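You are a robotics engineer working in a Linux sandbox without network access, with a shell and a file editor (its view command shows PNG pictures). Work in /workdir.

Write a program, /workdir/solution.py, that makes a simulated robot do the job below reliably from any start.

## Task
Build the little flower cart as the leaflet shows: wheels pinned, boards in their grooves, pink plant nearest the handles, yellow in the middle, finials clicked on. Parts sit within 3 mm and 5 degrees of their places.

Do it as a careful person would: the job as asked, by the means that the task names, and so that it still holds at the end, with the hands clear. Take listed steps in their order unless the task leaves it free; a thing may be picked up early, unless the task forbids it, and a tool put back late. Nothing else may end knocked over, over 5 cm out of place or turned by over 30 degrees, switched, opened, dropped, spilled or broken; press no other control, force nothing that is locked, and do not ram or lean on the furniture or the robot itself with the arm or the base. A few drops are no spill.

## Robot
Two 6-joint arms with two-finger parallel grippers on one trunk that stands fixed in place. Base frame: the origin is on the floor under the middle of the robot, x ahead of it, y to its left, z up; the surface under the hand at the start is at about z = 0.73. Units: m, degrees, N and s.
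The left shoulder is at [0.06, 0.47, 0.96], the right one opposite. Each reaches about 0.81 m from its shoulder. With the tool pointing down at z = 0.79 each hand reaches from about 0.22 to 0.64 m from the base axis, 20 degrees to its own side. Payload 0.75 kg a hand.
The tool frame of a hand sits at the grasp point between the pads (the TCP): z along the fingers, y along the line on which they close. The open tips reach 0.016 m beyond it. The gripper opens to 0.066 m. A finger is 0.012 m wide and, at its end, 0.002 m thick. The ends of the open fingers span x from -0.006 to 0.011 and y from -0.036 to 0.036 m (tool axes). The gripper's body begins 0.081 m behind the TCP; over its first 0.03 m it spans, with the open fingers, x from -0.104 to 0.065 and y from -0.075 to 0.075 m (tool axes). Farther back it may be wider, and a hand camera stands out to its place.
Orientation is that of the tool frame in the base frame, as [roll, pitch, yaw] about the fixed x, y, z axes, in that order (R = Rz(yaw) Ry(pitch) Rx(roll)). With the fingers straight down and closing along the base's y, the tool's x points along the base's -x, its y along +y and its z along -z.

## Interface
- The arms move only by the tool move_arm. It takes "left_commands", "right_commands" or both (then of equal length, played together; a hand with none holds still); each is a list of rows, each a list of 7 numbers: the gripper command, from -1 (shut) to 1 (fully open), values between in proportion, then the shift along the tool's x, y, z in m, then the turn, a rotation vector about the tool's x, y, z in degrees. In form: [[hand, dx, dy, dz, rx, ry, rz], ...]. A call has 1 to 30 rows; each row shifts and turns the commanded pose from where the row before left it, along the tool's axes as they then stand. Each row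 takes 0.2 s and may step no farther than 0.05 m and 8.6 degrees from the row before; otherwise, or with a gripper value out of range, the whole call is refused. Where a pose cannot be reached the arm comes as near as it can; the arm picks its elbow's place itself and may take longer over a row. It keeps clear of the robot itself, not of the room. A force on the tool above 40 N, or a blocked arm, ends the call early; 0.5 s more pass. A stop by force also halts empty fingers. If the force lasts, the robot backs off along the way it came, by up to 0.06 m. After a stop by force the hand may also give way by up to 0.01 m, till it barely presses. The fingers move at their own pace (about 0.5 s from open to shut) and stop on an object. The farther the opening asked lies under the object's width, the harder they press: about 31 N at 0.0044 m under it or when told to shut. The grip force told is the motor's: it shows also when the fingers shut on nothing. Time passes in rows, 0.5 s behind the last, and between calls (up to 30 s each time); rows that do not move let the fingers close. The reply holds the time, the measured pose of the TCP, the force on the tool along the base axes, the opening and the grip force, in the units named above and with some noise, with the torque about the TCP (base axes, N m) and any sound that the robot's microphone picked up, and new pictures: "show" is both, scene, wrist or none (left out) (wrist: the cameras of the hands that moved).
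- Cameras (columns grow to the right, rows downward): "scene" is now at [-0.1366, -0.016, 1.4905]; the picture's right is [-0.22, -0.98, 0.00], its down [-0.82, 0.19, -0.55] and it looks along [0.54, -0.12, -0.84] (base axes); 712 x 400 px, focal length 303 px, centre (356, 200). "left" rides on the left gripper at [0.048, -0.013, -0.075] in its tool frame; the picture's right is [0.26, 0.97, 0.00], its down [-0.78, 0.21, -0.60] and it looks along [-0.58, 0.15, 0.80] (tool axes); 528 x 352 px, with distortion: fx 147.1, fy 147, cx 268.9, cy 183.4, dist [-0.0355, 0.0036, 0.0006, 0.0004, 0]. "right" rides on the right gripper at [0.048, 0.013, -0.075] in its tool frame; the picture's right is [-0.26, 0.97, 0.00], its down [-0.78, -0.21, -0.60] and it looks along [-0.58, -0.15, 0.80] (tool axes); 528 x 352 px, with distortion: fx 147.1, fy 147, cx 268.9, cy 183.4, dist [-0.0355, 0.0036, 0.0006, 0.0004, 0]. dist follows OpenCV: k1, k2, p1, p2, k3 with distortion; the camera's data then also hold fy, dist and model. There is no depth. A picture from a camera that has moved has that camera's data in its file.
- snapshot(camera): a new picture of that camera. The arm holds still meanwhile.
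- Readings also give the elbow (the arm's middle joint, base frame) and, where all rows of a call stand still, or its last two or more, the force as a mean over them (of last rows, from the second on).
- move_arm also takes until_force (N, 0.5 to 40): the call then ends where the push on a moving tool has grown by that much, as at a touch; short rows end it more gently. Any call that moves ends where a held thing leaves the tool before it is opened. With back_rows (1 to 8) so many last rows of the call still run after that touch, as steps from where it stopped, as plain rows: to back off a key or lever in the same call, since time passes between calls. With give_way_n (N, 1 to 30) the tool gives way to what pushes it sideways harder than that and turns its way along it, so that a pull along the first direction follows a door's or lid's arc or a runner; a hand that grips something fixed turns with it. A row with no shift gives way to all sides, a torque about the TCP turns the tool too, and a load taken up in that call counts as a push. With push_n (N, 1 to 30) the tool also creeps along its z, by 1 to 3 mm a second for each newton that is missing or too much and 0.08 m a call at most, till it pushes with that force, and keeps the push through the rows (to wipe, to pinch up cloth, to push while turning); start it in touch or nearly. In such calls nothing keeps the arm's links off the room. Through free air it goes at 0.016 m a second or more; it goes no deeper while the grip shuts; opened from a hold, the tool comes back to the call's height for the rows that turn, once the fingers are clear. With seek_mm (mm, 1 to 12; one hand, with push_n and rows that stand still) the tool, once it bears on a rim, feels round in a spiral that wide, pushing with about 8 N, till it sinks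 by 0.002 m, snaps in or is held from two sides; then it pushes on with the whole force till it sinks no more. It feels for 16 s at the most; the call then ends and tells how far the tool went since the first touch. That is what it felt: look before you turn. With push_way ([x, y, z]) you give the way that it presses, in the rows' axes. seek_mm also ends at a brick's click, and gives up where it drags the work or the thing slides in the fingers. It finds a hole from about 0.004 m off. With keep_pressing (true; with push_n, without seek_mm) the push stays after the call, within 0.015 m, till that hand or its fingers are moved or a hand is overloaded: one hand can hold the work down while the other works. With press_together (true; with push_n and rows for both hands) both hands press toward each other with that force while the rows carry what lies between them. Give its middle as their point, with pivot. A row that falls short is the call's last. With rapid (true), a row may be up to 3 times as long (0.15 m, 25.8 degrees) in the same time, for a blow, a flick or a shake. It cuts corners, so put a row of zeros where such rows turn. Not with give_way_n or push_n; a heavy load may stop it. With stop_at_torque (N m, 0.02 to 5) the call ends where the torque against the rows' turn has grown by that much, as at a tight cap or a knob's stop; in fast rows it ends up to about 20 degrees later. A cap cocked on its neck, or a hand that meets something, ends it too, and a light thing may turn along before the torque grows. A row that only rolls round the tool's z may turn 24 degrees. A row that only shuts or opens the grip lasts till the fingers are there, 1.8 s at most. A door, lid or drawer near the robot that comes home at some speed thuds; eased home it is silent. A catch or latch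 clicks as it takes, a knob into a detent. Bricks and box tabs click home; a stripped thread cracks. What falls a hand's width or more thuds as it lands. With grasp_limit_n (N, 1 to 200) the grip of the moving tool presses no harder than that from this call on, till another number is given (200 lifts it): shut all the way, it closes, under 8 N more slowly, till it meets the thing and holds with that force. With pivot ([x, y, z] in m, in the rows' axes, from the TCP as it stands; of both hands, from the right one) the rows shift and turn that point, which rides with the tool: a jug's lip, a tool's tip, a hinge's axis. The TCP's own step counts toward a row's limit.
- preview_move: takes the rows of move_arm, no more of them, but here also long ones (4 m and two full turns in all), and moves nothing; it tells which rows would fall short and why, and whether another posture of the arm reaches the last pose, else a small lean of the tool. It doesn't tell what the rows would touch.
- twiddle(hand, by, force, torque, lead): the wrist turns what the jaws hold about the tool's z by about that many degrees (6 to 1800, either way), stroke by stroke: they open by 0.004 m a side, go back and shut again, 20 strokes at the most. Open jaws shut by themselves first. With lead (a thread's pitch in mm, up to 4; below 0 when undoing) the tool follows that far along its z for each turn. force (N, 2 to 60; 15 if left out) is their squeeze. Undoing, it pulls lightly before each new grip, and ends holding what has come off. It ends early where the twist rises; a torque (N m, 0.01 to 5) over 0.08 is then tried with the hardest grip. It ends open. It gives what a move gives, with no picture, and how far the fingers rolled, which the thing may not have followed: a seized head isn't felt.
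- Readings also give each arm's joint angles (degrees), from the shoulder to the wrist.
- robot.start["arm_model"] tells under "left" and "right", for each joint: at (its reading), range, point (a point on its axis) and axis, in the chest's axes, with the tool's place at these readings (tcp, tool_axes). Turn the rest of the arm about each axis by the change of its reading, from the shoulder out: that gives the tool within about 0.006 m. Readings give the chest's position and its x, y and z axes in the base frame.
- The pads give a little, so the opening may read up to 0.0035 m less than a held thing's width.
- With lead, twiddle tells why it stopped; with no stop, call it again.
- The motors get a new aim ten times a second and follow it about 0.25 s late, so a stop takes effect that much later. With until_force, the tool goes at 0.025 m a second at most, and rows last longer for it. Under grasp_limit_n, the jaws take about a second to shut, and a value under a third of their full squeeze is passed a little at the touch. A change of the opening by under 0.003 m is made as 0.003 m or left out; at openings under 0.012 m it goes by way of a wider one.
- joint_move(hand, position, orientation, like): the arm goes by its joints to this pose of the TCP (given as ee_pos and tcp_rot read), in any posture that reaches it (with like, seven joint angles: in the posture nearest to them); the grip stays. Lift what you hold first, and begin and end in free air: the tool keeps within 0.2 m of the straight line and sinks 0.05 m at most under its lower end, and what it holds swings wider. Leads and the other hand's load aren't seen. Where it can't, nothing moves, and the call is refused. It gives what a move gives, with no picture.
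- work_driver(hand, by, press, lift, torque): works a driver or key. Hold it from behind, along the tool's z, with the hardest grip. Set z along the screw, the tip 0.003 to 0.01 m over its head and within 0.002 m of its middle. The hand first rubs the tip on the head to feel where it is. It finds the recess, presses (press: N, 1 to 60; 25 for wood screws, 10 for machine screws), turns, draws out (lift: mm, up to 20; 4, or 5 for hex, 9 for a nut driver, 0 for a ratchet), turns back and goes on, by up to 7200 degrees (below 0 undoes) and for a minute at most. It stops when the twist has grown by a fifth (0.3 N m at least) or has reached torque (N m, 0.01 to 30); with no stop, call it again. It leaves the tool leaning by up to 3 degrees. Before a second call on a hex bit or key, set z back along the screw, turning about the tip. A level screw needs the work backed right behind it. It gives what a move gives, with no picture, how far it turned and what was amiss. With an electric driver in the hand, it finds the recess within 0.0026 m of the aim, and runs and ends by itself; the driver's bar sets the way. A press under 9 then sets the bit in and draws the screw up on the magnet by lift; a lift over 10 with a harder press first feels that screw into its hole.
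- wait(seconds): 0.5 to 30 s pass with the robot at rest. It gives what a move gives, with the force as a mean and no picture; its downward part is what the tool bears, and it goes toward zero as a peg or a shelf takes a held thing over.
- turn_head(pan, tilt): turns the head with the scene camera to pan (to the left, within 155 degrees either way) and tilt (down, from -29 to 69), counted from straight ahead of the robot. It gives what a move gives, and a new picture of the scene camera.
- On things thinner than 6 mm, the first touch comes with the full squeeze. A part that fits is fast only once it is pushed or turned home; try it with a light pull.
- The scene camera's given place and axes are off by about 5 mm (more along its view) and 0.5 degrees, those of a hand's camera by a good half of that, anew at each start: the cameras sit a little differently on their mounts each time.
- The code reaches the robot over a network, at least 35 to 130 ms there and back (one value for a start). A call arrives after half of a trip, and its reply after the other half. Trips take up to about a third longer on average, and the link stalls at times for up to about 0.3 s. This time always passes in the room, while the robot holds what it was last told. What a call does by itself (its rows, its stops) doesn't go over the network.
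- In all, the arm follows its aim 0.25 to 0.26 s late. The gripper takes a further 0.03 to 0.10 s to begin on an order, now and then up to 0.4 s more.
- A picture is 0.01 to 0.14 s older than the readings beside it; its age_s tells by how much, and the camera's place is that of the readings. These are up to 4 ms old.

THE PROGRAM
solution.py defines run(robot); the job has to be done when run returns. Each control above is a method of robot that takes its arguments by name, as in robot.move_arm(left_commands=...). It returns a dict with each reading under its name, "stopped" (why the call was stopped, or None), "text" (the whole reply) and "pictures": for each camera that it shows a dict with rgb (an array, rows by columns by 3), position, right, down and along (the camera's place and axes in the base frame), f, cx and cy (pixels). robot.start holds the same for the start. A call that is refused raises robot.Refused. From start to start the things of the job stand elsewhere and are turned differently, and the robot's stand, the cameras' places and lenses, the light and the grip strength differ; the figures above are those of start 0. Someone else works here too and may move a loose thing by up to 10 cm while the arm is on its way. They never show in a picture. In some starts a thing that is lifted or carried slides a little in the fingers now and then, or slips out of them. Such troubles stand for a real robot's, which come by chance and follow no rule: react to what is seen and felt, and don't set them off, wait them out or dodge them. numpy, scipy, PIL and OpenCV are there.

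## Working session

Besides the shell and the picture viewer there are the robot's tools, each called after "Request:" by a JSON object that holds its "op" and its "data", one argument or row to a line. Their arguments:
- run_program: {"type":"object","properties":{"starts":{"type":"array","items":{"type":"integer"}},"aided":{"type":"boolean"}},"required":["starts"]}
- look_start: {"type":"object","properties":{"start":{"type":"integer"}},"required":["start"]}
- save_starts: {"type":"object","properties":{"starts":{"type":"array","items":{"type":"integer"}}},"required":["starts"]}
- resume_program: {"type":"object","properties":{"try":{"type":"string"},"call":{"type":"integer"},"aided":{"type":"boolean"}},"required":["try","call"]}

Start 0 reads:
time: 0.0
left_ee_pos: [0.3378, 0.1016, 0.9869]
left_tcp_rot: [179.2, -0.5, 179.8]
left_ft_force: [0.3, -0.8, 1.1]
left_wrist_torque: [0.02, 0.04, 0.0]
left_finger_gap: 0.0661
left_finger_force: 0.0
left_joint angles: [53.0, 21.7, 0.0, 74.1, 0.0, 85.2, 52.8]
left_elbow: [0.16, 0.3371, 1.217]
right_ee_pos: [0.3356, -0.249, 1.0252]
right_tcp_rot: [-179.5, -0.5, -179.8]
right_ft_force: [0.1, -0.1, 0.2]
right_wrist_torque: [0.01, 0.04, 0.01]
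right_finger_gap: 0.0661
right_finger_force: 0.1
right_joint angles: [38.8, -0.3, 0.0, 97.1, -0.1, 84.0, 38.6]
right_elbow: [0.105, -0.4338, 1.2601]
chest position: [-0.0003, 0.0, 0.96]
chest axes: [[1.0, 0.0, 0.0], [0.0, 1.0, 0.0], [0.0, 0.0, 1.0]]
head pan, tilt: [-12.8, 56.7]
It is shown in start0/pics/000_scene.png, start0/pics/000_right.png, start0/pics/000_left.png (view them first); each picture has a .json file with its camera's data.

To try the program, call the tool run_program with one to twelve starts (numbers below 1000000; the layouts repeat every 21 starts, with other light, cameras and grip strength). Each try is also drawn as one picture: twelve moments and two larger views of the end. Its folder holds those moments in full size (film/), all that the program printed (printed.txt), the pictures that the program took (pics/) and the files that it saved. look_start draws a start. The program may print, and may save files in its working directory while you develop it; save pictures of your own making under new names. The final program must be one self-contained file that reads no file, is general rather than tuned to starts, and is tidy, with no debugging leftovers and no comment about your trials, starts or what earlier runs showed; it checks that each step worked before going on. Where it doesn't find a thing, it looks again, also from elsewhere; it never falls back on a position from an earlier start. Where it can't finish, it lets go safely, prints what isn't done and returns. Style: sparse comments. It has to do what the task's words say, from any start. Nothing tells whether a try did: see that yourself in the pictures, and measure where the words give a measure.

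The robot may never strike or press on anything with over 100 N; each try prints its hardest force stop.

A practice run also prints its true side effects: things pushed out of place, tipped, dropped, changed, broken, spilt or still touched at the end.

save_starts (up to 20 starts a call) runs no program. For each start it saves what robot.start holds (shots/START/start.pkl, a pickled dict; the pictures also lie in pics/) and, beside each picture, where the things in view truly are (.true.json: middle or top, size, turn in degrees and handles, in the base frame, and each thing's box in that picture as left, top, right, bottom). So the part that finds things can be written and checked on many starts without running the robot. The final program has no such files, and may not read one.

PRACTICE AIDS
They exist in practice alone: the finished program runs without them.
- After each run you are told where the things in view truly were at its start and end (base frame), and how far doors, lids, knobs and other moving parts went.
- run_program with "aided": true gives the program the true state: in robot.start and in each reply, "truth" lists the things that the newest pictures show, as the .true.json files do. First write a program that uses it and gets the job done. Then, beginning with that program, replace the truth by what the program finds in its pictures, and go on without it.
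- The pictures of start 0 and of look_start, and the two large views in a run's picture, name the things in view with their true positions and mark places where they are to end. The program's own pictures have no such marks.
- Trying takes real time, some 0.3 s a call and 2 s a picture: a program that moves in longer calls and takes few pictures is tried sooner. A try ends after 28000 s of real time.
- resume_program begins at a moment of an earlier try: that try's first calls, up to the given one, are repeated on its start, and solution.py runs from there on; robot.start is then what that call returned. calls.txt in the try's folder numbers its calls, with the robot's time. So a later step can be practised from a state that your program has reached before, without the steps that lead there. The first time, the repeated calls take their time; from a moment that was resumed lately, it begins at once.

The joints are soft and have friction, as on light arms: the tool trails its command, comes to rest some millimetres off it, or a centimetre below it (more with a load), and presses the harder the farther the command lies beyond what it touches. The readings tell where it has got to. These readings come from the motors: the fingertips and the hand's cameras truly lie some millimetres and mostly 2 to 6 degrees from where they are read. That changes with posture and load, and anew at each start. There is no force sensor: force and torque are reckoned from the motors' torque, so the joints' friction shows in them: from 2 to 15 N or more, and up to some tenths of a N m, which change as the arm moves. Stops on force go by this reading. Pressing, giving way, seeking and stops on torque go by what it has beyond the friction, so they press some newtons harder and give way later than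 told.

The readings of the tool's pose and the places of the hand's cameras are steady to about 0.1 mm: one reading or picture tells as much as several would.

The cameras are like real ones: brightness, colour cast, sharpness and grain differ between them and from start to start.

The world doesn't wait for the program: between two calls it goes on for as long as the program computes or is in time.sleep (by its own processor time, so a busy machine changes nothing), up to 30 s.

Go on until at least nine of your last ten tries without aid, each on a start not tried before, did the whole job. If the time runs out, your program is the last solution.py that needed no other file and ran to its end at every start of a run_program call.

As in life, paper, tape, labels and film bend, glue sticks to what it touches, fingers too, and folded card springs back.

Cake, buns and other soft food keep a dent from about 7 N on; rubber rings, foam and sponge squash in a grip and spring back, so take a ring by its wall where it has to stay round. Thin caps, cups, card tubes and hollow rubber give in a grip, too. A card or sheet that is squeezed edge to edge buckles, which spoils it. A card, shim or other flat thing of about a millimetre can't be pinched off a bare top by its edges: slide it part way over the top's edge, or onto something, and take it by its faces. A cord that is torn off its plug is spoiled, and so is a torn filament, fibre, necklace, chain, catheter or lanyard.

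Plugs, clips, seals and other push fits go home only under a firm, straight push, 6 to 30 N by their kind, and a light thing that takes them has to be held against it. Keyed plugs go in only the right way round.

```bash
cd /workdir; ls -laR . | head -50; nproc; free -g; python3 -V; python3 -c "import cv2, scipy, numpy; print(cv2.__version__, scipy.__version__, numpy.__version__)"
```

```text
.:
total 16
drwxr-xr-x  4 agent agent 4096 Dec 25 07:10 .
drwxr-xr-x 22 root  root  4096 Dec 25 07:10 ..
drwxr-xr-x  2 agent agent 4096 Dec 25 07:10 pics
drwxr-xr-x  3 agent agent 4096 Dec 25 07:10 start0

./pics:
total 8
drwxr-xr-x 2 agent agent 4096 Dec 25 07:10 .
drwxr-xr-x 4 agent agent 4096 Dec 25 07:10 ..

./start0:
total 12
drwxr-xr-x 3 agent agent 4096 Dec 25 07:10 .
drwxr-xr-x 4 agent agent 4096 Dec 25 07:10 ..
drwxr-xr-x 2 agent agent 4096 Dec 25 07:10 pics

./start0/pics:
total 900
drwxr-xr-x 2 agent agent   4096 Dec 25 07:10 .
drwxr-xr-x 3 agent agent   4096 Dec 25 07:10 ..
-rw-r--r-- 1 agent agent    276 Jan  1  1970 000_left.json
-rw-r--r-- 1 agent agent 247511 Jan  1  1970 000_left.png
-rw-r--r-- 1 agent agent    279 Jan  1  1970 000_right.json
-rw-r--r-- 1 agent agent 248345 Jan  1  1970 000_right.png
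-rw-r--r-- 1 agent agent    199 Jan  1  1970 000_scene.json
-rw-r--r-- 1 agent agent 399783 Jan  1  1970 000_scene.png
2
               total        used        free      shared  buff/cache   available
Mem:               3           0           3           0           0           3
Swap:              0           0           0
Python 3.13.15
4.12.0 1.16.1 2.3.5
```

View /workdir/start0/pics/000_scene.png

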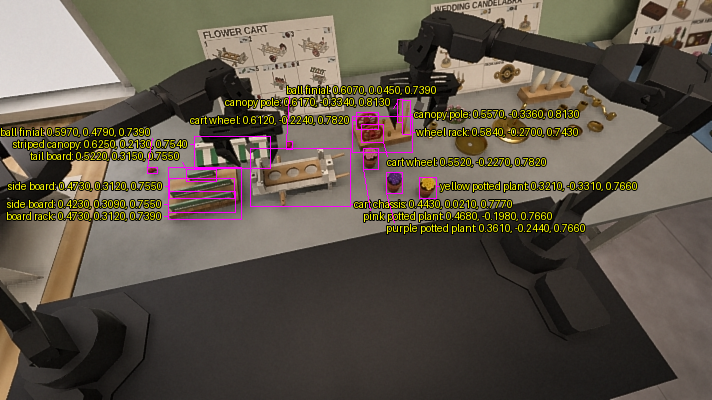

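View /workdir/start0/pics/000_right.png

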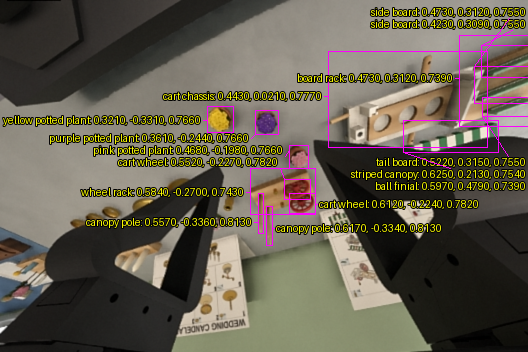

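View /workdir/start0/pics/000_left.png

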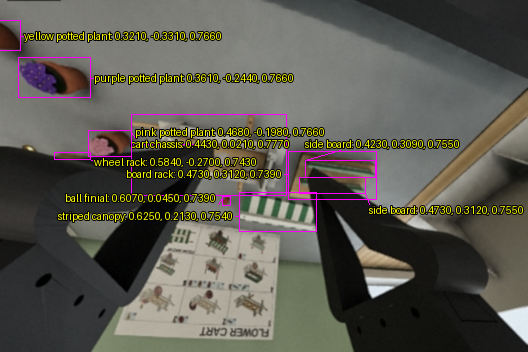

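Request:
{"op": "save_starts", "data": {
  "starts": [0,1,2,3,4,5,6,7,8,9,10,11,12,13,14,15,16,17,18,19]
}}

```text
shots/0: start.pkl, pics/000_scene.true.json, pics/000_right.true.json, pics/000_left.true.json
shots/1: start.pkl, pics/000_scene.true.json, pics/000_right.true.json, pics/000_left.true.json
shots/2: start.pkl, pics/000_scene.true.json, pics/000_right.true.json, pics/000_left.true.json
shots/3: start.pkl, pics/000_scene.true.json, pics/000_right.true.json, pics/000_left.true.json
shots/4: start.pkl, pics/000_scene.true.json, pics/000_right.true.json, pics/000_left.true.json
shots/5: start.pkl, pics/000_scene.true.json, pics/000_right.true.json, pics/000_left.true.json
shots/6: start.pkl, pics/000_scene.true.json, pics/000_right.true.json, pics/000_left.true.json
shots/7: start.pkl, pics/000_scene.true.json, pics/000_right.true.json, pics/000_left.true.json
shots/8: start.pkl, pics/000_scene.true.json, pics/000_right.true.json, pics/000_left.true.json
shots/9: start.pkl, pics/000_scene.true.json, pics/000_right.true.json, pics/000_left.true.json
shots/10: start.pkl, pics/000_scene.true.json, pics/000_right.true.json, pics/000_left.true.json
shots/11: start.pkl, pics/000_scene.true.json, pics/000_right.true.json, pics/000_left.true.json
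shots/12: start.pkl, pics/000_scene.true.json, pics/000_right.true.json, pics/000_left.true.json
shots/13: start.pkl, pics/000_scene.true.json, pics/000_right.true.json, pics/000_left.true.json
shots/14: start.pkl, pics/000_scene.true.json, pics/000_right.true.json, pics/000_left.true.json
shots/15: start.pkl, pics/000_scene.true.json, pics/000_right.true.json, pics/000_left.true.json
shots/16: start.pkl, pics/000_scene.true.json, pics/000_right.true.json, pics/000_left.true.json
shots/17: start.pkl, pics/000_scene.true.json, pics/000_right.true.json, pics/000_left.true.json
shots/18: start.pkl, pics/000_scene.true.json, pics/000_right.true.json, pics/000_left.true.json
shots/19: start.pkl, pics/000_scene.true.json, pics/000_right.true.json, pics/000_left.true.json
```

Request:
{"op": "look_start", "data": {
  "start": 1
}}

```text
time: 0.0
left_ee_pos: [0.2772, 0.0816, 1.0755]
left_tcp_rot: [179.3, -0.3, 179.8]
left_ft_force: [0.0, 1.2, -0.2]
left_wrist_torque: [-0.02, 0.04, 0.03]
left_finger_gap: 0.0661
left_finger_force: 0.1
left_joint angles: [60.8, 18.5, 0.0, 62.0, 0.0, 100.3, 60.6]
left_elbow: [0.1339, 0.3369, 1.2262]
right_ee_pos: [0.3086, -0.1713, 1.0828]
right_tcp_rot: [-179.3, -0.5, -179.8]
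right_ft_force: [-1.0, -0.2, -0.3]
right_wrist_torque: [0.03, -0.01, 0.0]
right_finger_gap: 0.0661
right_finger_force: 0.1
right_joint angles: [50.2, 6.5, 0.0, 77.5, 0.0, 96.8, 50.0]
right_elbow: [0.1199, -0.3981, 1.2509]
chest position: [0.0001, -0.0002, 0.9602]
chest axes: [[1.0, -0.0004, 0.0], [0.0004, 1.0, 0.0], [0.0, 0.0, 1.0]]
head pan, tilt: [17.5, 61.5]
pictures: runs/002_start1/pics/000_scene.png, runs/002_start1/pics/000_right.png, runs/002_start1/pics/000_left.png
```

```bash
cd /workdir; ls shots/0 shots/0/pics; cat shots/0/pics/000_scene.true.json; cat shots/0/pics/000_scene.json; echo; cat shots/0/pics/000_left.json; python3 -c "
import pickle
d=pickle.load(open('shots/0/start.pkl','rb'))
for k,v in d.items():
    if k=='pictures':
        for c,p in v.items(): print(c,{a:(b if a!='rgb' else b.shape) for a,b in p.items()})
    else: print(k,repr(v))
"
```

```text
shots/0:
pics
start.pkl

shots/0/pics:
000_left.json
000_left.png
000_left.true.json
000_right.json
000_right.png
000_right.true.json
000_scene.json
000_scene.png
000_scene.true.json
{"time_s": 0.0, "things": [{"name": "cart chassis", "centre": [0.443, 0.021, 0.777], "size": [0.28, 0.184, 0.094], "yaw": 89.0, "tilt": 0, "foot_top_z": [0.73, 0.824], "box": [250, 148, 350, 206]}, {"name": "side board", "centre": [0.423, 0.309, 0.755], "size": [0.172, 0.006, 0.038], "yaw": -87.0, "tilt": 0, "foot_top_z": [0.736, 0.774], "box": [168, 191, 235, 212]}, {"name": "side board", "centre": [0.473, 0.312, 0.755], "size": [0.172, 0.006, 0.038], "yaw": -87.0, "tilt": 0, "foot_top_z": [0.736, 0.774], "box": [169, 178, 234, 198]}, {"name": "tail board", "centre": [0.522, 0.315, 0.755], "size": [0.076, 0.006, 0.038], "yaw": -87.0, "tilt": 0, "foot_top_z": [0.736, 0.774], "box": [186, 169, 216, 181]}, {"name": "cart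 wheel", "centre": [0.552, -0.227, 0.782], "size": [0.074, 0.074, 0.022], "yaw": -88.0, "tilt": 90, "foot_top_z": [0.739, 0.824], "box": [361, 124, 383, 142]}, {"name": "canopy pole", "centre": [0.557, -0.336, 0.813], "size": [0.01, 0.01, 0.154], "yaw": -88.0, "tilt": 0, "foot_top_z": [0.736, 0.89], "box": [402, 100, 410, 134]}, {"name": "cart wheel", "centre": [0.612, -0.224, 0.782], "size": [0.074, 0.074, 0.022], "yaw": -88.0, "tilt": 90, "foot_top_z": [0.739, 0.824], "box": [356, 112, 378, 129]}, {"name": "canopy pole", "centre": [0.617, -0.334, 0.813], "size": [0.01, 0.01, 0.154], "yaw": -88.0, "tilt": 0, "foot_top_z": [0.736, 0.89], "box": [397, 99, 402, 122]}, {"name": "striped canopy", "centre": [0.625, 0.213, 0.754], "size": [0.242, 0.11, 0.049], "yaw": -93.0, "tilt": 0, "foot_top_z": [0.73, 0.779], "box": [194, 136, 270, 168]}, {"name": "pink potted plant", "centre": [0.468, -0.198, 0.766], "size": [0.046, 0.046, 0.072], "yaw": -85.0, "tilt": 0, "foot_top_z": [0.73, 0.802], "box": [363, 148, 378, 169]}, {"name": "yellow potted plant", "centre": [0.321, -0.331, 0.766], "size": [0.046, 0.046, 0.072], "yaw": -66.0, "tilt": 0, "foot_top_z": [0.73, 0.802], "box": [419, 177, 436, 198]}, {"name": "purple potted plant", "centre": [0.361, -0.244, 0.766], "size": [0.046, 0.046, 0.072], "yaw": 62.0, "tilt": 0, "foot_top_z": [0.73, 0.802], "box": [386, 172, 402, 193]}, {"name": "ball finial", "centre": [0.597, 0.479, 0.739], "size": [0.018, 0.018, 0.024], "yaw": -61.0, "tilt": 81, "foot_top_z": [0.728, 0.75], "box": [147, 167, 157, 173]}, {"name": "ball finial", "centre": [0.607, 0.045, 0.739], "size": [0.018, 0.018, 0.024], "yaw": 159.0, "tilt": 81, "foot_top_z": [0.728, 0.75], "box": [286, 141, 292, 149]}, {"name": "board rack", "centre": [0.473, 0.312, 0.739], "size": [0.195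, 0.13, 0.018], "yaw": -87.0, "tilt": 0, "foot_top_z": [0.73, 0.748], "box": [168, 167, 241, 219]}, {"name": "wheel rack", "centre": [0.584, -0.27, 0.743], "size": [0.18, 0.1, 0.027], "yaw": -88.0, "tilt": 0, "foot_top_z": [0.73, 0.757], "box": [352, 116, 412, 152]}]}{"position": [-0.1366, -0.016, 1.4905], "right": [-0.2214, -0.9752, 0.0], "down": [-0.8153, 0.1851, -0.5486], "along": [0.535, -0.1215, -0.8361], "f": 303.0, "cx": 356.0, "cy": 200.0, "age_s": 0.089}
{"position": [0.2907, 0.0875, 1.0611], "right": [-0.2526, 0.9674, 0.0174], "down": [0.7812, 0.1933, 0.5936], "along": [0.5708, 0.1636, -0.8046], "f": 147.1, "cx": 268.9, "cy": 183.4, "fy": 147.0, "dist": [-0.0355, 0.0036, 0.0006, 0.0004, 0], "model": "radial", "age_s": 0.099}stopped None
text 'time: 0.0\nleft_ee_pos: [0.3378, 0.1016, 0.9869]\nleft_tcp_rot: [179.2, -0.5, 179.8]\nleft_ft_force: [0.3, -0.8, 1.1]\nleft_wrist_torque: [0.02, 0.04, 0.0]\nleft_finger_gap: 0.0661\nleft_finger_force: 0.0\nleft_joint angles: [53.0, 21.7, 0.0, 74.1, 0.0, 85.2, 52.8]\nleft_elbow: [0.16, 0.3371, 1.217]\nright_ee_pos: [0.3356, -0.249, 1.0252]\nright_tcp_rot: [-179.5, -0.5, -179.8]\nright_ft_force: [0.1, -0.1, 0.2]\nright_wrist_torque: [0.01, 0.04, 0.01]\nright_finger_gap: 0.0661\nright_finger_force: 0.1\nright_joint angles: [38.8, -0.3, 0.0, 97.1, -0.1, 84.0, 38.6]\nright_elbow: [0.105, -0.4338, 1.2601]\nchest position: [-0.0003, 0.0, 0.96]\nchest axes: [[1.0, 0.0, 0.0], [0.0, 1.0, 0.0], [0.0, 0.0, 1.0]]\nhead pan, tilt: [-12.8, 56.7]'
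time 0.0
left_ee_pos [0.3378, 0.1016, 0.9869]
left_tcp_rot [179.2, -0.5, 179.8]
left_ft_force [0.3, -0.8, 1.1]
left_wrist_torque [0.02, 0.04, 0.0]
left_finger_gap 0.0661
left_finger_force 0.0
left_joint angles [53.0, 21.7, 0.0, 74.1, 0.0, 85.2, 52.8]
left_elbow [0.16, 0.3371, 1.217]
right_ee_pos [0.3356, -0.249, 1.0252]
right_tcp_rot [-179.5, -0.5, -179.8]
right_ft_force [0.1, -0.1, 0.2]
right_wrist_torque [0.01, 0.04, 0.01]
right_finger_gap 0.0661
right_finger_force 0.1
right_joint angles [38.8, -0.3, 0.0, 97.1, -0.1, 84.0, 38.6]
right_elbow [0.105, -0.4338, 1.2601]
chest position [-0.0003, 0.0, 0.96]
chest axes [[1.0, 0.0, 0.0], [0.0, 1.0, 0.0], [0.0, 0.0, 1.0]]
head pan, tilt [-12.8, 56.7]
scene {'position': array([-0.1366, -0.016 ,  1.4905]), 'right': array([-0.2214, -0.9752,  0.    ]), 'down': array([-0.8153,  0.1851, -0.5486]), 'along': array([ 0.535 , -0.1215, -0.8361]), 'f': 303.0, 'cx': 356.0, 'cy': 200.0, 'age_s': 0.089, 'rgb': (400, 712, 3)}
right {'position': array([ 0.2881, -0.2353,  1.1014]), 'right': array([ 0.2526,  0.9675, -0.0086]), 'down': array([ 0.7815, -0.1988,  0.5914]), 'along': array([ 0.5704, -0.1562, -0.8064]), 'f': 147.1, 'cx': 268.9, 'cy': 183.4, 'fy': 147.0, 'dist': array([-0.0355,  0.0036,  0.0006,  0.0004,  0.    ]), 'model': 'radial', 'age_s': 0.099, 'rgb': (352, 528, 3)}
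left {'position': array([0.2907, 0.0875, 1.0611]), 'right': array([-0.2526,  0.9674,  0.0174]), 'down': array([0.7812, 0.1933, 0.5936]), 'along': array([ 0.5708,  0.1636, -0.8046]), 'f': 147.1, 'cx': 268.9, 'cy': 183.4, 'fy': 147.0, 'dist': array([-0.0355,  0.0036,  0.0006,  0.0004,  0.    ]), 'model': 'radial', 'age_s': 0.099, 'rgb': (352, 528, 3)}
arm_model {'left': {'at': [53.01, 21.65, 0.0, 74.1, -0.04, 85.19, 52.75], 'range': [[-175.0, 175.0], [-104.0, 70.0], [0.0, 0.0], [2.0, 178.0], [-175.0, 175.0], [-105.0, 126.0], [-175.0, 175.0]], 'point': [[0.06, 0.47, -0.0481], [0.06, 0.47, 0.0], [0.06, 0.47, 0.0], [0.1599, 0.3374, 0.2569], [0.2796, 0.1785, 0.2368], [0.3395, 0.099, 0.2268], [0.3385, 0.1004, 0.1221]], 'axis': [[0.0, 0.0, -1.0], [0.7987, 0.6017, 0.0], [0.0, 0.0, 0.0], [0.7987, 0.6017, 0.0], [-0.5987, 0.7947, 0.1002], [0.7987, 0.6017, 0.0006], [0.0094, -0.0135, 0.9999]], 'slides': [False, False, False, False, False, False, False], 'tcp': [0.3377, 0.1017, 0.0271], 'tool_axes': [[-1.0, 0.0037, 0.0086], [0.0038, 0.9999, 0.0135], [-0.0086, 0.0135, -0.9999]]}, 'right': {'at': [38.79, -0.32, 0.0, 97.07, -0.07, 83.99, 38.57], 'range': [[-175.0, 175.0], [-104.0, 70.0], [0.0, 0.0], [2.0, 178.0], [-175.0, 175.0], [-105.0, 126.0], [-175.0, 175.0]], 'point': [[0.06, -0.47, -0.048], [0.06, -0.47, 0.0], [0.06, -0.47, 0.0], [0.1051, -0.4337, 0.3003], [0.2599, -0.3093, 0.2768], [0.3373, -0.2471, 0.265], [0.3363, -0.248, 0.1603]], 'axis': [[0.0, 0.0, 1.0], [-0.6265, 0.7794, 0.0], [0.0, 0.0, 0.0], [-0.6265, 0.7794, 0.0], [0.774, 0.6221, -0.1177], [-0.6266, 0.7793, -0.0013], [-0.0094, -0.0092, -0.9999]], 'slides': [False, False, False, False, False, False, False], 'tcp': [0.3355, -0.2489, 0.0653], 'tool_axes': [[-1.0, -0.0032, 0.0086], [-0.0033, 1.0, -0.0091], [-0.0086, -0.0092, -0.9999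]]}}
```

View /workdir/runs/002_start1/pics/000_scene.png

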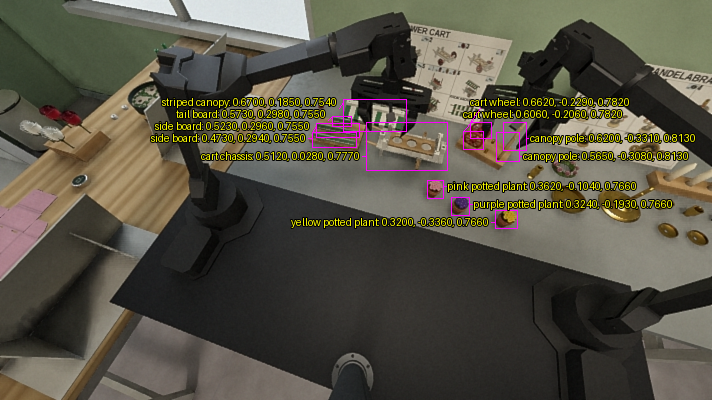

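```bash
cd /workdir; python3 -c "
import json,pickle
for s in range(20):
    T={}
    for c in ['scene','left','right']:
        d=json.load(open(f'shots/{s}/pics/000_{c}.true.json'))
        for t in d['things']:
            T[(t['name'],tuple(t['centre']))]=t
    p=pickle.load(open(f'shots/{s}/start.pkl','rb'))
    print('==',s,p['left_ee_pos'],p['right_ee_pos'],p['head pan, tilt'],p['pictures']['scene']['position'],p['pictures']['scene']['f'],p['pictures']['left']['f'],p['chest position'])
    for k in sorted(T):
        t=T[k]; print('  ',t['name'],t['centre'],t['size'],t['yaw'],t['tilt'],{a:b for a,b in t.items() if a not in ('name','centre','size','yaw','tilt','box','foot_top_z')})
" > layouts.txt; head -130 layouts.txt; grep -E '==' layouts.txt
```

```text
== 0 [0.3378, 0.1016, 0.9869] [0.3356, -0.249, 1.0252] [-12.8, 56.7] [-0.1366 -0.016   1.4905] 303.0 147.1 [-0.0003, 0.0, 0.96]
   ball finial [0.597, 0.479, 0.739] [0.018, 0.018, 0.024] -61.0 81 {}
   ball finial [0.607, 0.045, 0.739] [0.018, 0.018, 0.024] 159.0 81 {}
   board rack [0.473, 0.312, 0.739] [0.195, 0.13, 0.018] -87.0 0 {}
   canopy pole [0.557, -0.336, 0.813] [0.01, 0.01, 0.154] -88.0 0 {}
   canopy pole [0.617, -0.334, 0.813] [0.01, 0.01, 0.154] -88.0 0 {}
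   cart chassis [0.443, 0.021, 0.777] [0.28, 0.184, 0.094] 89.0 0 {}
   cart wheel [0.552, -0.227, 0.782] [0.074, 0.074, 0.022] -88.0 90 {}
   cart wheel [0.612, -0.224, 0.782] [0.074, 0.074, 0.022] -88.0 90 {}
   pink potted plant [0.468, -0.198, 0.766] [0.046, 0.046, 0.072] -85.0 0 {}
   purple potted plant [0.361, -0.244, 0.766] [0.046, 0.046, 0.072] 62.0 0 {}
   side board [0.423, 0.309, 0.755] [0.172, 0.006, 0.038] -87.0 0 {}
   side board [0.473, 0.312, 0.755] [0.172, 0.006, 0.038] -87.0 0 {}
   striped canopy [0.625, 0.213, 0.754] [0.242, 0.11, 0.049] -93.0 0 {}
   tail board [0.522, 0.315, 0.755] [0.076, 0.006, 0.038] -87.0 0 {}
   wheel rack [0.584, -0.27, 0.743] [0.18, 0.1, 0.027] -88.0 0 {}
   yellow potted plant [0.321, -0.331, 0.766] [0.046, 0.046, 0.072] -66.0 0 {}
== 1 [0.2772, 0.0816, 1.0755] [0.3086, -0.1713, 1.0828] [17.5, 61.5] [-0.1434  0.0201  1.4847] 252.8 147.1 [0.0001, -0.0002, 0.9602]
   ball finial [0.388, 0.384, 0.739] [0.018, 0.018, 0.024] 123.0 81 {}
   canopy pole [0.565, -0.308, 0.813] [0.01, 0.01, 0.154] -112.0 0 {}
   canopy pole [0.62, -0.331, 0.813] [0.01, 0.01, 0.154] -112.0 0 {}
   cart chassis [0.512, 0.028, 0.777] [0.28, 0.184, 0.094] -90.0 0 {}
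   cart wheel [0.606, -0.206, 0.782] [0.074, 0.074, 0.022] -112.0 90 {}
   cart wheel [0.662, -0.229, 0.782] [0.074, 0.074, 0.022] -112.0 90 {}
   pink potted plant [0.362, -0.104, 0.766] [0.046, 0.046, 0.072] 44.0 0 {}
   purple potted plant [0.324, -0.193, 0.766] [0.046, 0.046, 0.072] -1.0 0 {}
   side board [0.473, 0.294, 0.755] [0.172, 0.006, 0.038] -88.0 0 {}
   side board [0.523, 0.296, 0.755] [0.172, 0.006, 0.038] -88.0 0 {}
   striped canopy [0.67, 0.185, 0.754] [0.242, 0.11, 0.049] -90.0 0 {}
   tail board [0.573, 0.298, 0.755] [0.076, 0.006, 0.038] -88.0 0 {}
   yellow potted plant [0.32, -0.336, 0.766] [0.046, 0.046, 0.072] 90.0 0 {}
== 2 [0.2791, 0.0733, 1.0594] [0.3235, -0.1408, 1.0372] [17.5, 61.2] [-0.1432  0.0202  1.485 ] 240.7 147.1 [-0.0, 0.0, 0.9597]
   board rack [0.425, 0.353, 0.739] [0.195, 0.13, 0.018] -99.0 0 {}
   canopy pole [0.572, -0.358, 0.813] [0.01, 0.01, 0.154] -86.0 0 {}
   canopy pole [0.631, -0.354, 0.813] [0.01, 0.01, 0.154] -86.0 0 {}
   cart chassis [0.48, 0.059, 0.777] [0.28, 0.184, 0.094] -83.0 0 {}
   cart wheel [0.564, -0.249, 0.782] [0.074, 0.074, 0.022] -86.0 90 {}
   cart wheel [0.624, -0.245, 0.782] [0.074, 0.074, 0.022] -86.0 90 {}
   pink potted plant [0.411, -0.171, 0.766] [0.046, 0.046, 0.072] 176.0 0 {}
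   purple potted plant [0.228, -0.233, 0.766] [0.046, 0.046, 0.072] -97.0 0 {}
   side board [0.376, 0.36, 0.755] [0.172, 0.006, 0.038] -99.0 0 {}
   side board [0.425, 0.353, 0.755] [0.172, 0.006, 0.038] -99.0 0 {}
   striped canopy [0.67, 0.185, 0.754] [0.242, 0.11, 0.049] -90.0 0 {}
   tail board [0.475, 0.346, 0.755] [0.076, 0.006, 0.038] -99.0 0 {}
   wheel rack [0.597, -0.292, 0.743] [0.18, 0.1, 0.027] -86.0 0 {}
   yellow potted plant [0.44, -0.373, 0.766] [0.046, 0.046, 0.072] 97.0 0 {}
== 3 [0.2727, 0.095, 1.0548] [0.3786, -0.174, 0.9877] [3.4, 51.0] [-0.1289  0.0047  1.498 ] 330.7 147.1 [-0.0001, 0.0001, 0.9598]
   ball finial [0.506, 0.491, 0.739] [0.018, 0.018, 0.024] 143.0 81 {}
   ball finial [0.523, -0.013, 0.739] [0.018, 0.018, 0.024] 106.0 81 {}
   canopy pole [0.618, -0.177, 0.813] [0.01, 0.01, 0.154] -91.0 0 {}
   canopy pole [0.678, -0.178, 0.813] [0.01, 0.01, 0.154] -91.0 0 {}
   cart chassis [0.363, 0.062, 0.777] [0.28, 0.184, 0.094] 80.0 0 {}
   cart wheel [0.621, -0.067, 0.782] [0.074, 0.074, 0.022] -91.0 90 {}
   cart wheel [0.681, -0.068, 0.782] [0.074, 0.074, 0.022] -91.0 90 {}
   linch pin [0.515, -0.28, 0.736] [0.012, 0.012, 0.035] -179.0 90 {}
   linch pin [0.563, -0.173, 0.736] [0.012, 0.012, 0.035] -98.0 90 {}
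   pink potted plant [0.474, -0.136, 0.766] [0.046, 0.046, 0.072] 13.0 0 {}
   purple potted plant [0.443, -0.217, 0.766] [0.046, 0.046, 0.072] -78.0 0 {}
   side board [0.346, 0.33, 0.755] [0.172, 0.006, 0.038] -82.0 0 {}
   side board [0.395, 0.337, 0.755] [0.172, 0.006, 0.038] -82.0 0 {}
   striped canopy [0.591, 0.26, 0.754] [0.242, 0.11, 0.049] -104.0 0 {}
   tail board [0.445, 0.344, 0.755] [0.076, 0.006, 0.038] -82.0 0 {}
   yellow potted plant [0.386, -0.362, 0.766] [0.046, 0.046, 0.072] -170.0 0 {}
== 4 [0.3361, 0.1089, 1.0165] [0.3197, -0.7209, 0.981] [8.8, 60.1] [-0.1395  0.0105  1.4864] 326.6 147.1 [-0.0, -0.0, 0.96]
   ball finial [0.576, 0.495, 0.739] [0.018, 0.018, 0.024] -61.0 81 {}
   ball finial [0.671, 0.378, 0.739] [0.018, 0.018, 0.024] 37.0 81 {}
   candelabra foot [0.505, -0.715, 0.789] [0.127, 0.127, 0.119] -90.0 0 {}
   canopy pole [0.566, -0.312, 0.813] [0.01, 0.01, 0.154] -117.0 0 {}
   canopy pole [0.62, -0.339, 0.813] [0.01, 0.01, 0.154] -117.0 0 {}
   cart chassis [0.34, 0.04, 0.777] [0.28, 0.184, 0.094] -73.0 0 {}
   cart wheel [0.616, -0.214, 0.782] [0.074, 0.074, 0.022] -117.0 90 {}
   cart wheel [0.67, -0.242, 0.782] [0.074, 0.074, 0.022] -117.0 90 {}
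   drip pan [0.45, -0.845, 0.736] [0.05, 0.05, 0.012] -90.0 0 {}
   pink potted plant [0.583, 0.033, 0.766] [0.046, 0.046, 0.072] 100.0 0 {}
   purple potted plant [0.477, -0.276, 0.766] [0.046, 0.046, 0.072] -2.0 0 {}
   side board [0.347, 0.327, 0.755] [0.172, 0.006, 0.038] -91.0 0 {}
   side board [0.397, 0.325, 0.755] [0.172, 0.006, 0.038] -91.0 0 {}
   striped canopy [0.598, 0.217, 0.754] [0.242, 0.11, 0.049] -78.0 0 {}
   tail board [0.447, 0.324, 0.755] [0.076, 0.006, 0.038] -91.0 0 {}
   yellow potted plant [0.34, -0.259, 0.766] [0.046, 0.046, 0.072] -6.0 0 {}
== 5 [0.3922, 0.2218, 1.0146] [0.3501, -0.6871, 1.0242] [16.7, 49.5] [-0.1306  0.023   1.5001] 285.4 147.1 [0.0001, -0.0002, 0.96]
   ball finial [0.763, 0.444, 0.739] [0.018, 0.018, 0.024] 165.0 81 {}
   candelabra foot [0.505, -0.615, 0.789] [0.127, 0.127, 0.119] -90.0 0 {}
   canopy pole [0.584, -0.216, 0.813] [0.01, 0.01, 0.154] -98.0 0 {}
   canopy pole [0.644, -0.224, 0.813] [0.01, 0.01, 0.154] -98.0 0 {}
   cart chassis [0.515, 0.126, 0.777] [0.28, 0.184, 0.094] -90.0 0 {}
   cart wheel [0.6, -0.107, 0.782] [0.074, 0.074, 0.022] -98.0 90 {}
   cart wheel [0.659, -0.115, 0.782] [0.074, 0.074, 0.022] -98.0 90 {}
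   drip pan [0.45, -0.745, 0.736] [0.05, 0.05, 0.012] -90.0 0 {}
   linch pin [0.422, -0.125, 0.736] [0.012, 0.012, 0.035] -10.0 90 {}
   pink potted plant [0.317, 0.018, 0.766] [0.046, 0.046, 0.072] -172.0 0 {}
   purple potted plant [0.339, 0.132, 0.766] [0.046, 0.046, 0.072] 156.0 0 {}
   side board [0.357, 0.44, 0.755] [0.172, 0.006, 0.038] -118.0 0 {}
   side board [0.401, 0.416, 0.755] [0.172, 0.006, 0.038] -118.0 0 {}
   striped canopy [0.67, 0.285, 0.754] [0.242, 0.11, 0.049] -90.0 0 {}
   tail board [0.445, 0.393, 0.755] [0.076, 0.006, 0.038] -118.0 0 {}
   yellow potted plant [0.342, -0.186, 0.766] [0.046, 0.046, 0.072] 174.0 0 {}
== 6 [0.2827, 0.0559, 1.0506] [0.3037, -0.1813, 1.0928] [6.7, 52.5] [-0.1307  0.0091  1.496 ] 281.6 147.1 [0.0, -0.0, 0.9601]
   ball finial [0.559, -0.089, 0.739] [0.018, 0.018, 0.024] 37.0 81 {}
   canopy pole [0.619, -0.318, 0.813] [0.01, 0.01, 0.154] -73.0 0 {}
   canopy pole [0.676, -0.301, 0.813] [0.01, 0.01, 0.154] -73.0 0 {}
   cart chassis [0.434, 0.073, 0.777] [0.28, 0.184, 0.094] -90.0 0 {}
   cart wheel [0.587, -0.213, 0.782] [0.074, 0.074, 0.022] -73.0 90 {}
   cart wheel [0.645, -0.195, 0.782] [0.074, 0.074, 0.022] -73.0 90 {}
   pink potted plant [0.416, -0.116, 0.766] [0.046, 0.046, 0.072] 127.0 0 {}
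   purple potted plant [0.257, -0.159, 0.766] [0.046, 0.046, 0.072] -69.0 0 {}
   side board [0.371, 0.382, 0.755] [0.172, 0.006, 0.038] -127.0 0 {}
   side board [0.412, 0.352, 0.755] [0.172, 0.006, 0.038] -127.0 0 {}
   striped canopy [0.648, 0.175, 0.754] [0.242, 0.11, 0.049] -87.0 0 {}
   tail board [0.452, 0.322, 0.755] [0.076, 0.006, 0.038] -127.0 0 {}
   yellow potted plant [0.373, -0.379, 0.766] [0.046, 0.046, 0.072] -90.0 0 {}
== 7 [0.317, 0.1551, 1.0529] [0.3206, -0.1474, 1.0568] [16.3, 58.4] [-0.1395  0.0198  1.4885] 305.0 147.1 [0.0001, 0.0001, 0.96]
   ball finial [0.438, 0.532, 0.739] [0.018, 0.018, 0.024] -175.0 81 {}
   ball finial [0.64, 0.389, 0.739] [0.018, 0.018, 0.024] -147.0 81 {}
   board rack [0.385, 0.389, 0.739] [0.195, 0.13, 0.018] -102.0 0 {}
   canopy pole [0.587, -0.271, 0.813] [0.01, 0.01, 0.154] -57.0 0 {}
   canopy pole [0.638, -0.238, 0.813] [0.01, 0.01, 0.154] -57.0 0 {}
   cart chassis [0.503, 0.069, 0.777] [0.28, 0.184, 0.094] -91.0 0 {}
   cart wheel [0.528, -0.178, 0.782] [0.074, 0.074, 0.022] -57.0 90 {}
   cart wheel [0.578, -0.146, 0.782] [0.074, 0.074, 0.022] -57.0 90 {}
   pink potted plant [0.336, 0.017, 0.766] [0.046, 0.046, 0.072] -122.0 0 {}
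   purple potted plant [0.326, -0.137, 0.766] [0.046, 0.046, 0.072] -34.0 0 {}
   side board [0.336, 0.399, 0.755] [0.172, 0.006, 0.038] -102.0 0 {}
   side board [0.385, 0.389, 0.755] [0.172, 0.006, 0.038] -102.0 0 {}
   striped canopy [0.67, 0.235, 0.754] [0.242, 0.11, 0.049] -90.0 0 {}
   tail board [0.434, 0.379, 0.755] [0.076, 0.006, 0.038] -102.0 0 {}
   wheel rack [0.577, -0.2, 0.743] [0.18, 0.1, 0.027] -57.0 0 {}
   yellow potted plant [0.321, -0.238, 0.766] [0.046, 0.046, 0.072] -143.0 0 {}
== 8 [0.3351, 0.1093, 0.9867] [0.3223, -0.7182, 0.9777] [7.8, 50.5] [-0.1289  0.0108  1.4987] 312.9 147.1 [-0.0002, -0.0002, 0.9601]
   ball finial [0.367, 0.395, 0.739] [0.018, 0.018, 0.024] 101.0 81 {}
== 0 [0.3378, 0.1016, 0.9869] [0.3356, -0.249, 1.0252] [-12.8, 56.7] [-0.1366 -0.016   1.4905] 303.0 147.1 [-0.0003, 0.0, 0.96]
== 1 [0.2772, 0.0816, 1.0755] [0.3086, -0.1713, 1.0828] [17.5, 61.5] [-0.1434  0.0201  1.4847] 252.8 147.1 [0.0001, -0.0002, 0.9602]
== 2 [0.2791, 0.0733, 1.0594] [0.3235, -0.1408, 1.0372] [17.5, 61.2] [-0.1432  0.0202  1.485 ] 240.7 147.1 [-0.0, 0.0, 0.9597]
== 3 [0.2727, 0.095, 1.0548] [0.3786, -0.174, 0.9877] [3.4, 51.0] [-0.1289  0.0047  1.498 ] 330.7 147.1 [-0.0001, 0.0001, 0.9598]
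== 4 [0.3361, 0.1089, 1.0165] [0.3197, -0.7209, 0.981] [8.8, 60.1] [-0.1395  0.0105  1.4864] 326.6 147.1 [-0.0, -0.0, 0.96]
== 5 [0.3922, 0.2218, 1.0146] [0.3501, -0.6871, 1.0242] [16.7, 49.5] [-0.1306  0.023   1.5001] 285.4 147.1 [0.0001, -0.0002, 0.96]
== 6 [0.2827, 0.0559, 1.0506] [0.3037, -0.1813, 1.0928] [6.7, 52.5] [-0.1307  0.0091  1.496 ] 281.6 147.1 [0.0, -0.0, 0.9601]
== 7 [0.317, 0.1551, 1.0529] [0.3206, -0.1474, 1.0568] [16.3, 58.4] [-0.1395  0.0198  1.4885] 305.0 147.1 [0.0001, 0.0001, 0.96]
== 8 [0.3351, 0.1093, 0.9867] [0.3223, -0.7182, 0.9777] [7.8, 50.5] [-0.1289  0.0108  1.4987] 312.9 147.1 [-0.0002, -0.0002, 0.9601]
== 9 [0.3214, 0.145, 1.0654] [0.3288, -0.1275, 1.025] [-3.3, 46.7] [-0.1248 -0.0048  1.504 ] 301.3 147.1 [0.0001, 0.0001, 0.96]
== 10 [0.3412, 0.0871, 0.9857] [0.2964, -0.1931, 1.0978] [16.6, 44.2] [-0.1261  0.0241  1.5077] 300.2 147.1 [0.0002, -0.0001, 0.9598]
== 11 [0.3796, 0.171, 0.9864] [0.3812, -0.1686, 0.9866] [-3.6, 43.6] [-0.1222 -0.0053  1.5086] 264.1 147.1 [0.0001, 0.0001, 0.9601]
== 12 [0.3173, 0.1554, 1.0371] [0.3237, -0.1399, 1.0114] [5.6, 49.5] [-0.1277  0.0078  1.5   ] 299.1 147.1 [0.0001, -0.0002, 0.96]
== 13 [0.3446, 0.0745, 1.0279] [0.3626, -0.2633, 1.0857] [-10.4, 44.1] [-0.1239 -0.0152  1.5078] 262.8 147.1 [0.0, -0.0001, 0.96]
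== 14 [0.344, 0.0734, 0.9859] [0.3281, -0.259, 1.1129] [-5.5, 59.1] [-0.1379 -0.0066  1.4876] 270.1 147.1 [0.0001, -0.0001, 0.9601]
== 15 [0.3841, 0.1627, 0.9868] [0.3222, -0.144, 1.0538] [5.1, 56.8] [-0.1352  0.0064  1.4904] 263.0 147.1 [0.0, 0.0002, 0.96]
== 16 [0.3428, 0.0815, 1.0405] [0.3456, -0.2886, 1.0154] [3.6, 62.2] [-0.1414  0.0042  1.4839] 244.5 147.1 [-0.0001, 0.0001, 0.9599]
== 17 [0.3325, 0.1189, 1.0193] [0.2997, -0.1878, 1.1151] [-2.4, 49.1] [-0.1269 -0.0034  1.5007] 295.2 147.1 [-0.0001, -0.0001, 0.96]
== 18 [0.2776, 0.0805, 1.0479] [0.3563, -0.2177, 1.0366] [-0.7, 44.2] [-1.2250e-01 -1.0000e-03  1.5078e+00] 287.7 147.1 [0.0002, 0.0001, 0.96]
== 19 [0.3357, 0.1084, 1.0085] [0.3122, -0.1646, 1.0702] [13.2, 48.0] [-0.1279  0.0185  1.5023] 296.7 147.1 [0.0001, 0.0002, 0.9601]
```

```bash
cd /workdir; python3 -c "
from PIL import Image
W=Image.new('RGB',(712*3,400*4))
for s in range(12):
    W.paste(Image.open(f'shots/{s}/pics/000_scene.png'),((s%3)*712,(s//3)*400))
W.save('pics/m0.png')
"
```

```text
(no output)
```

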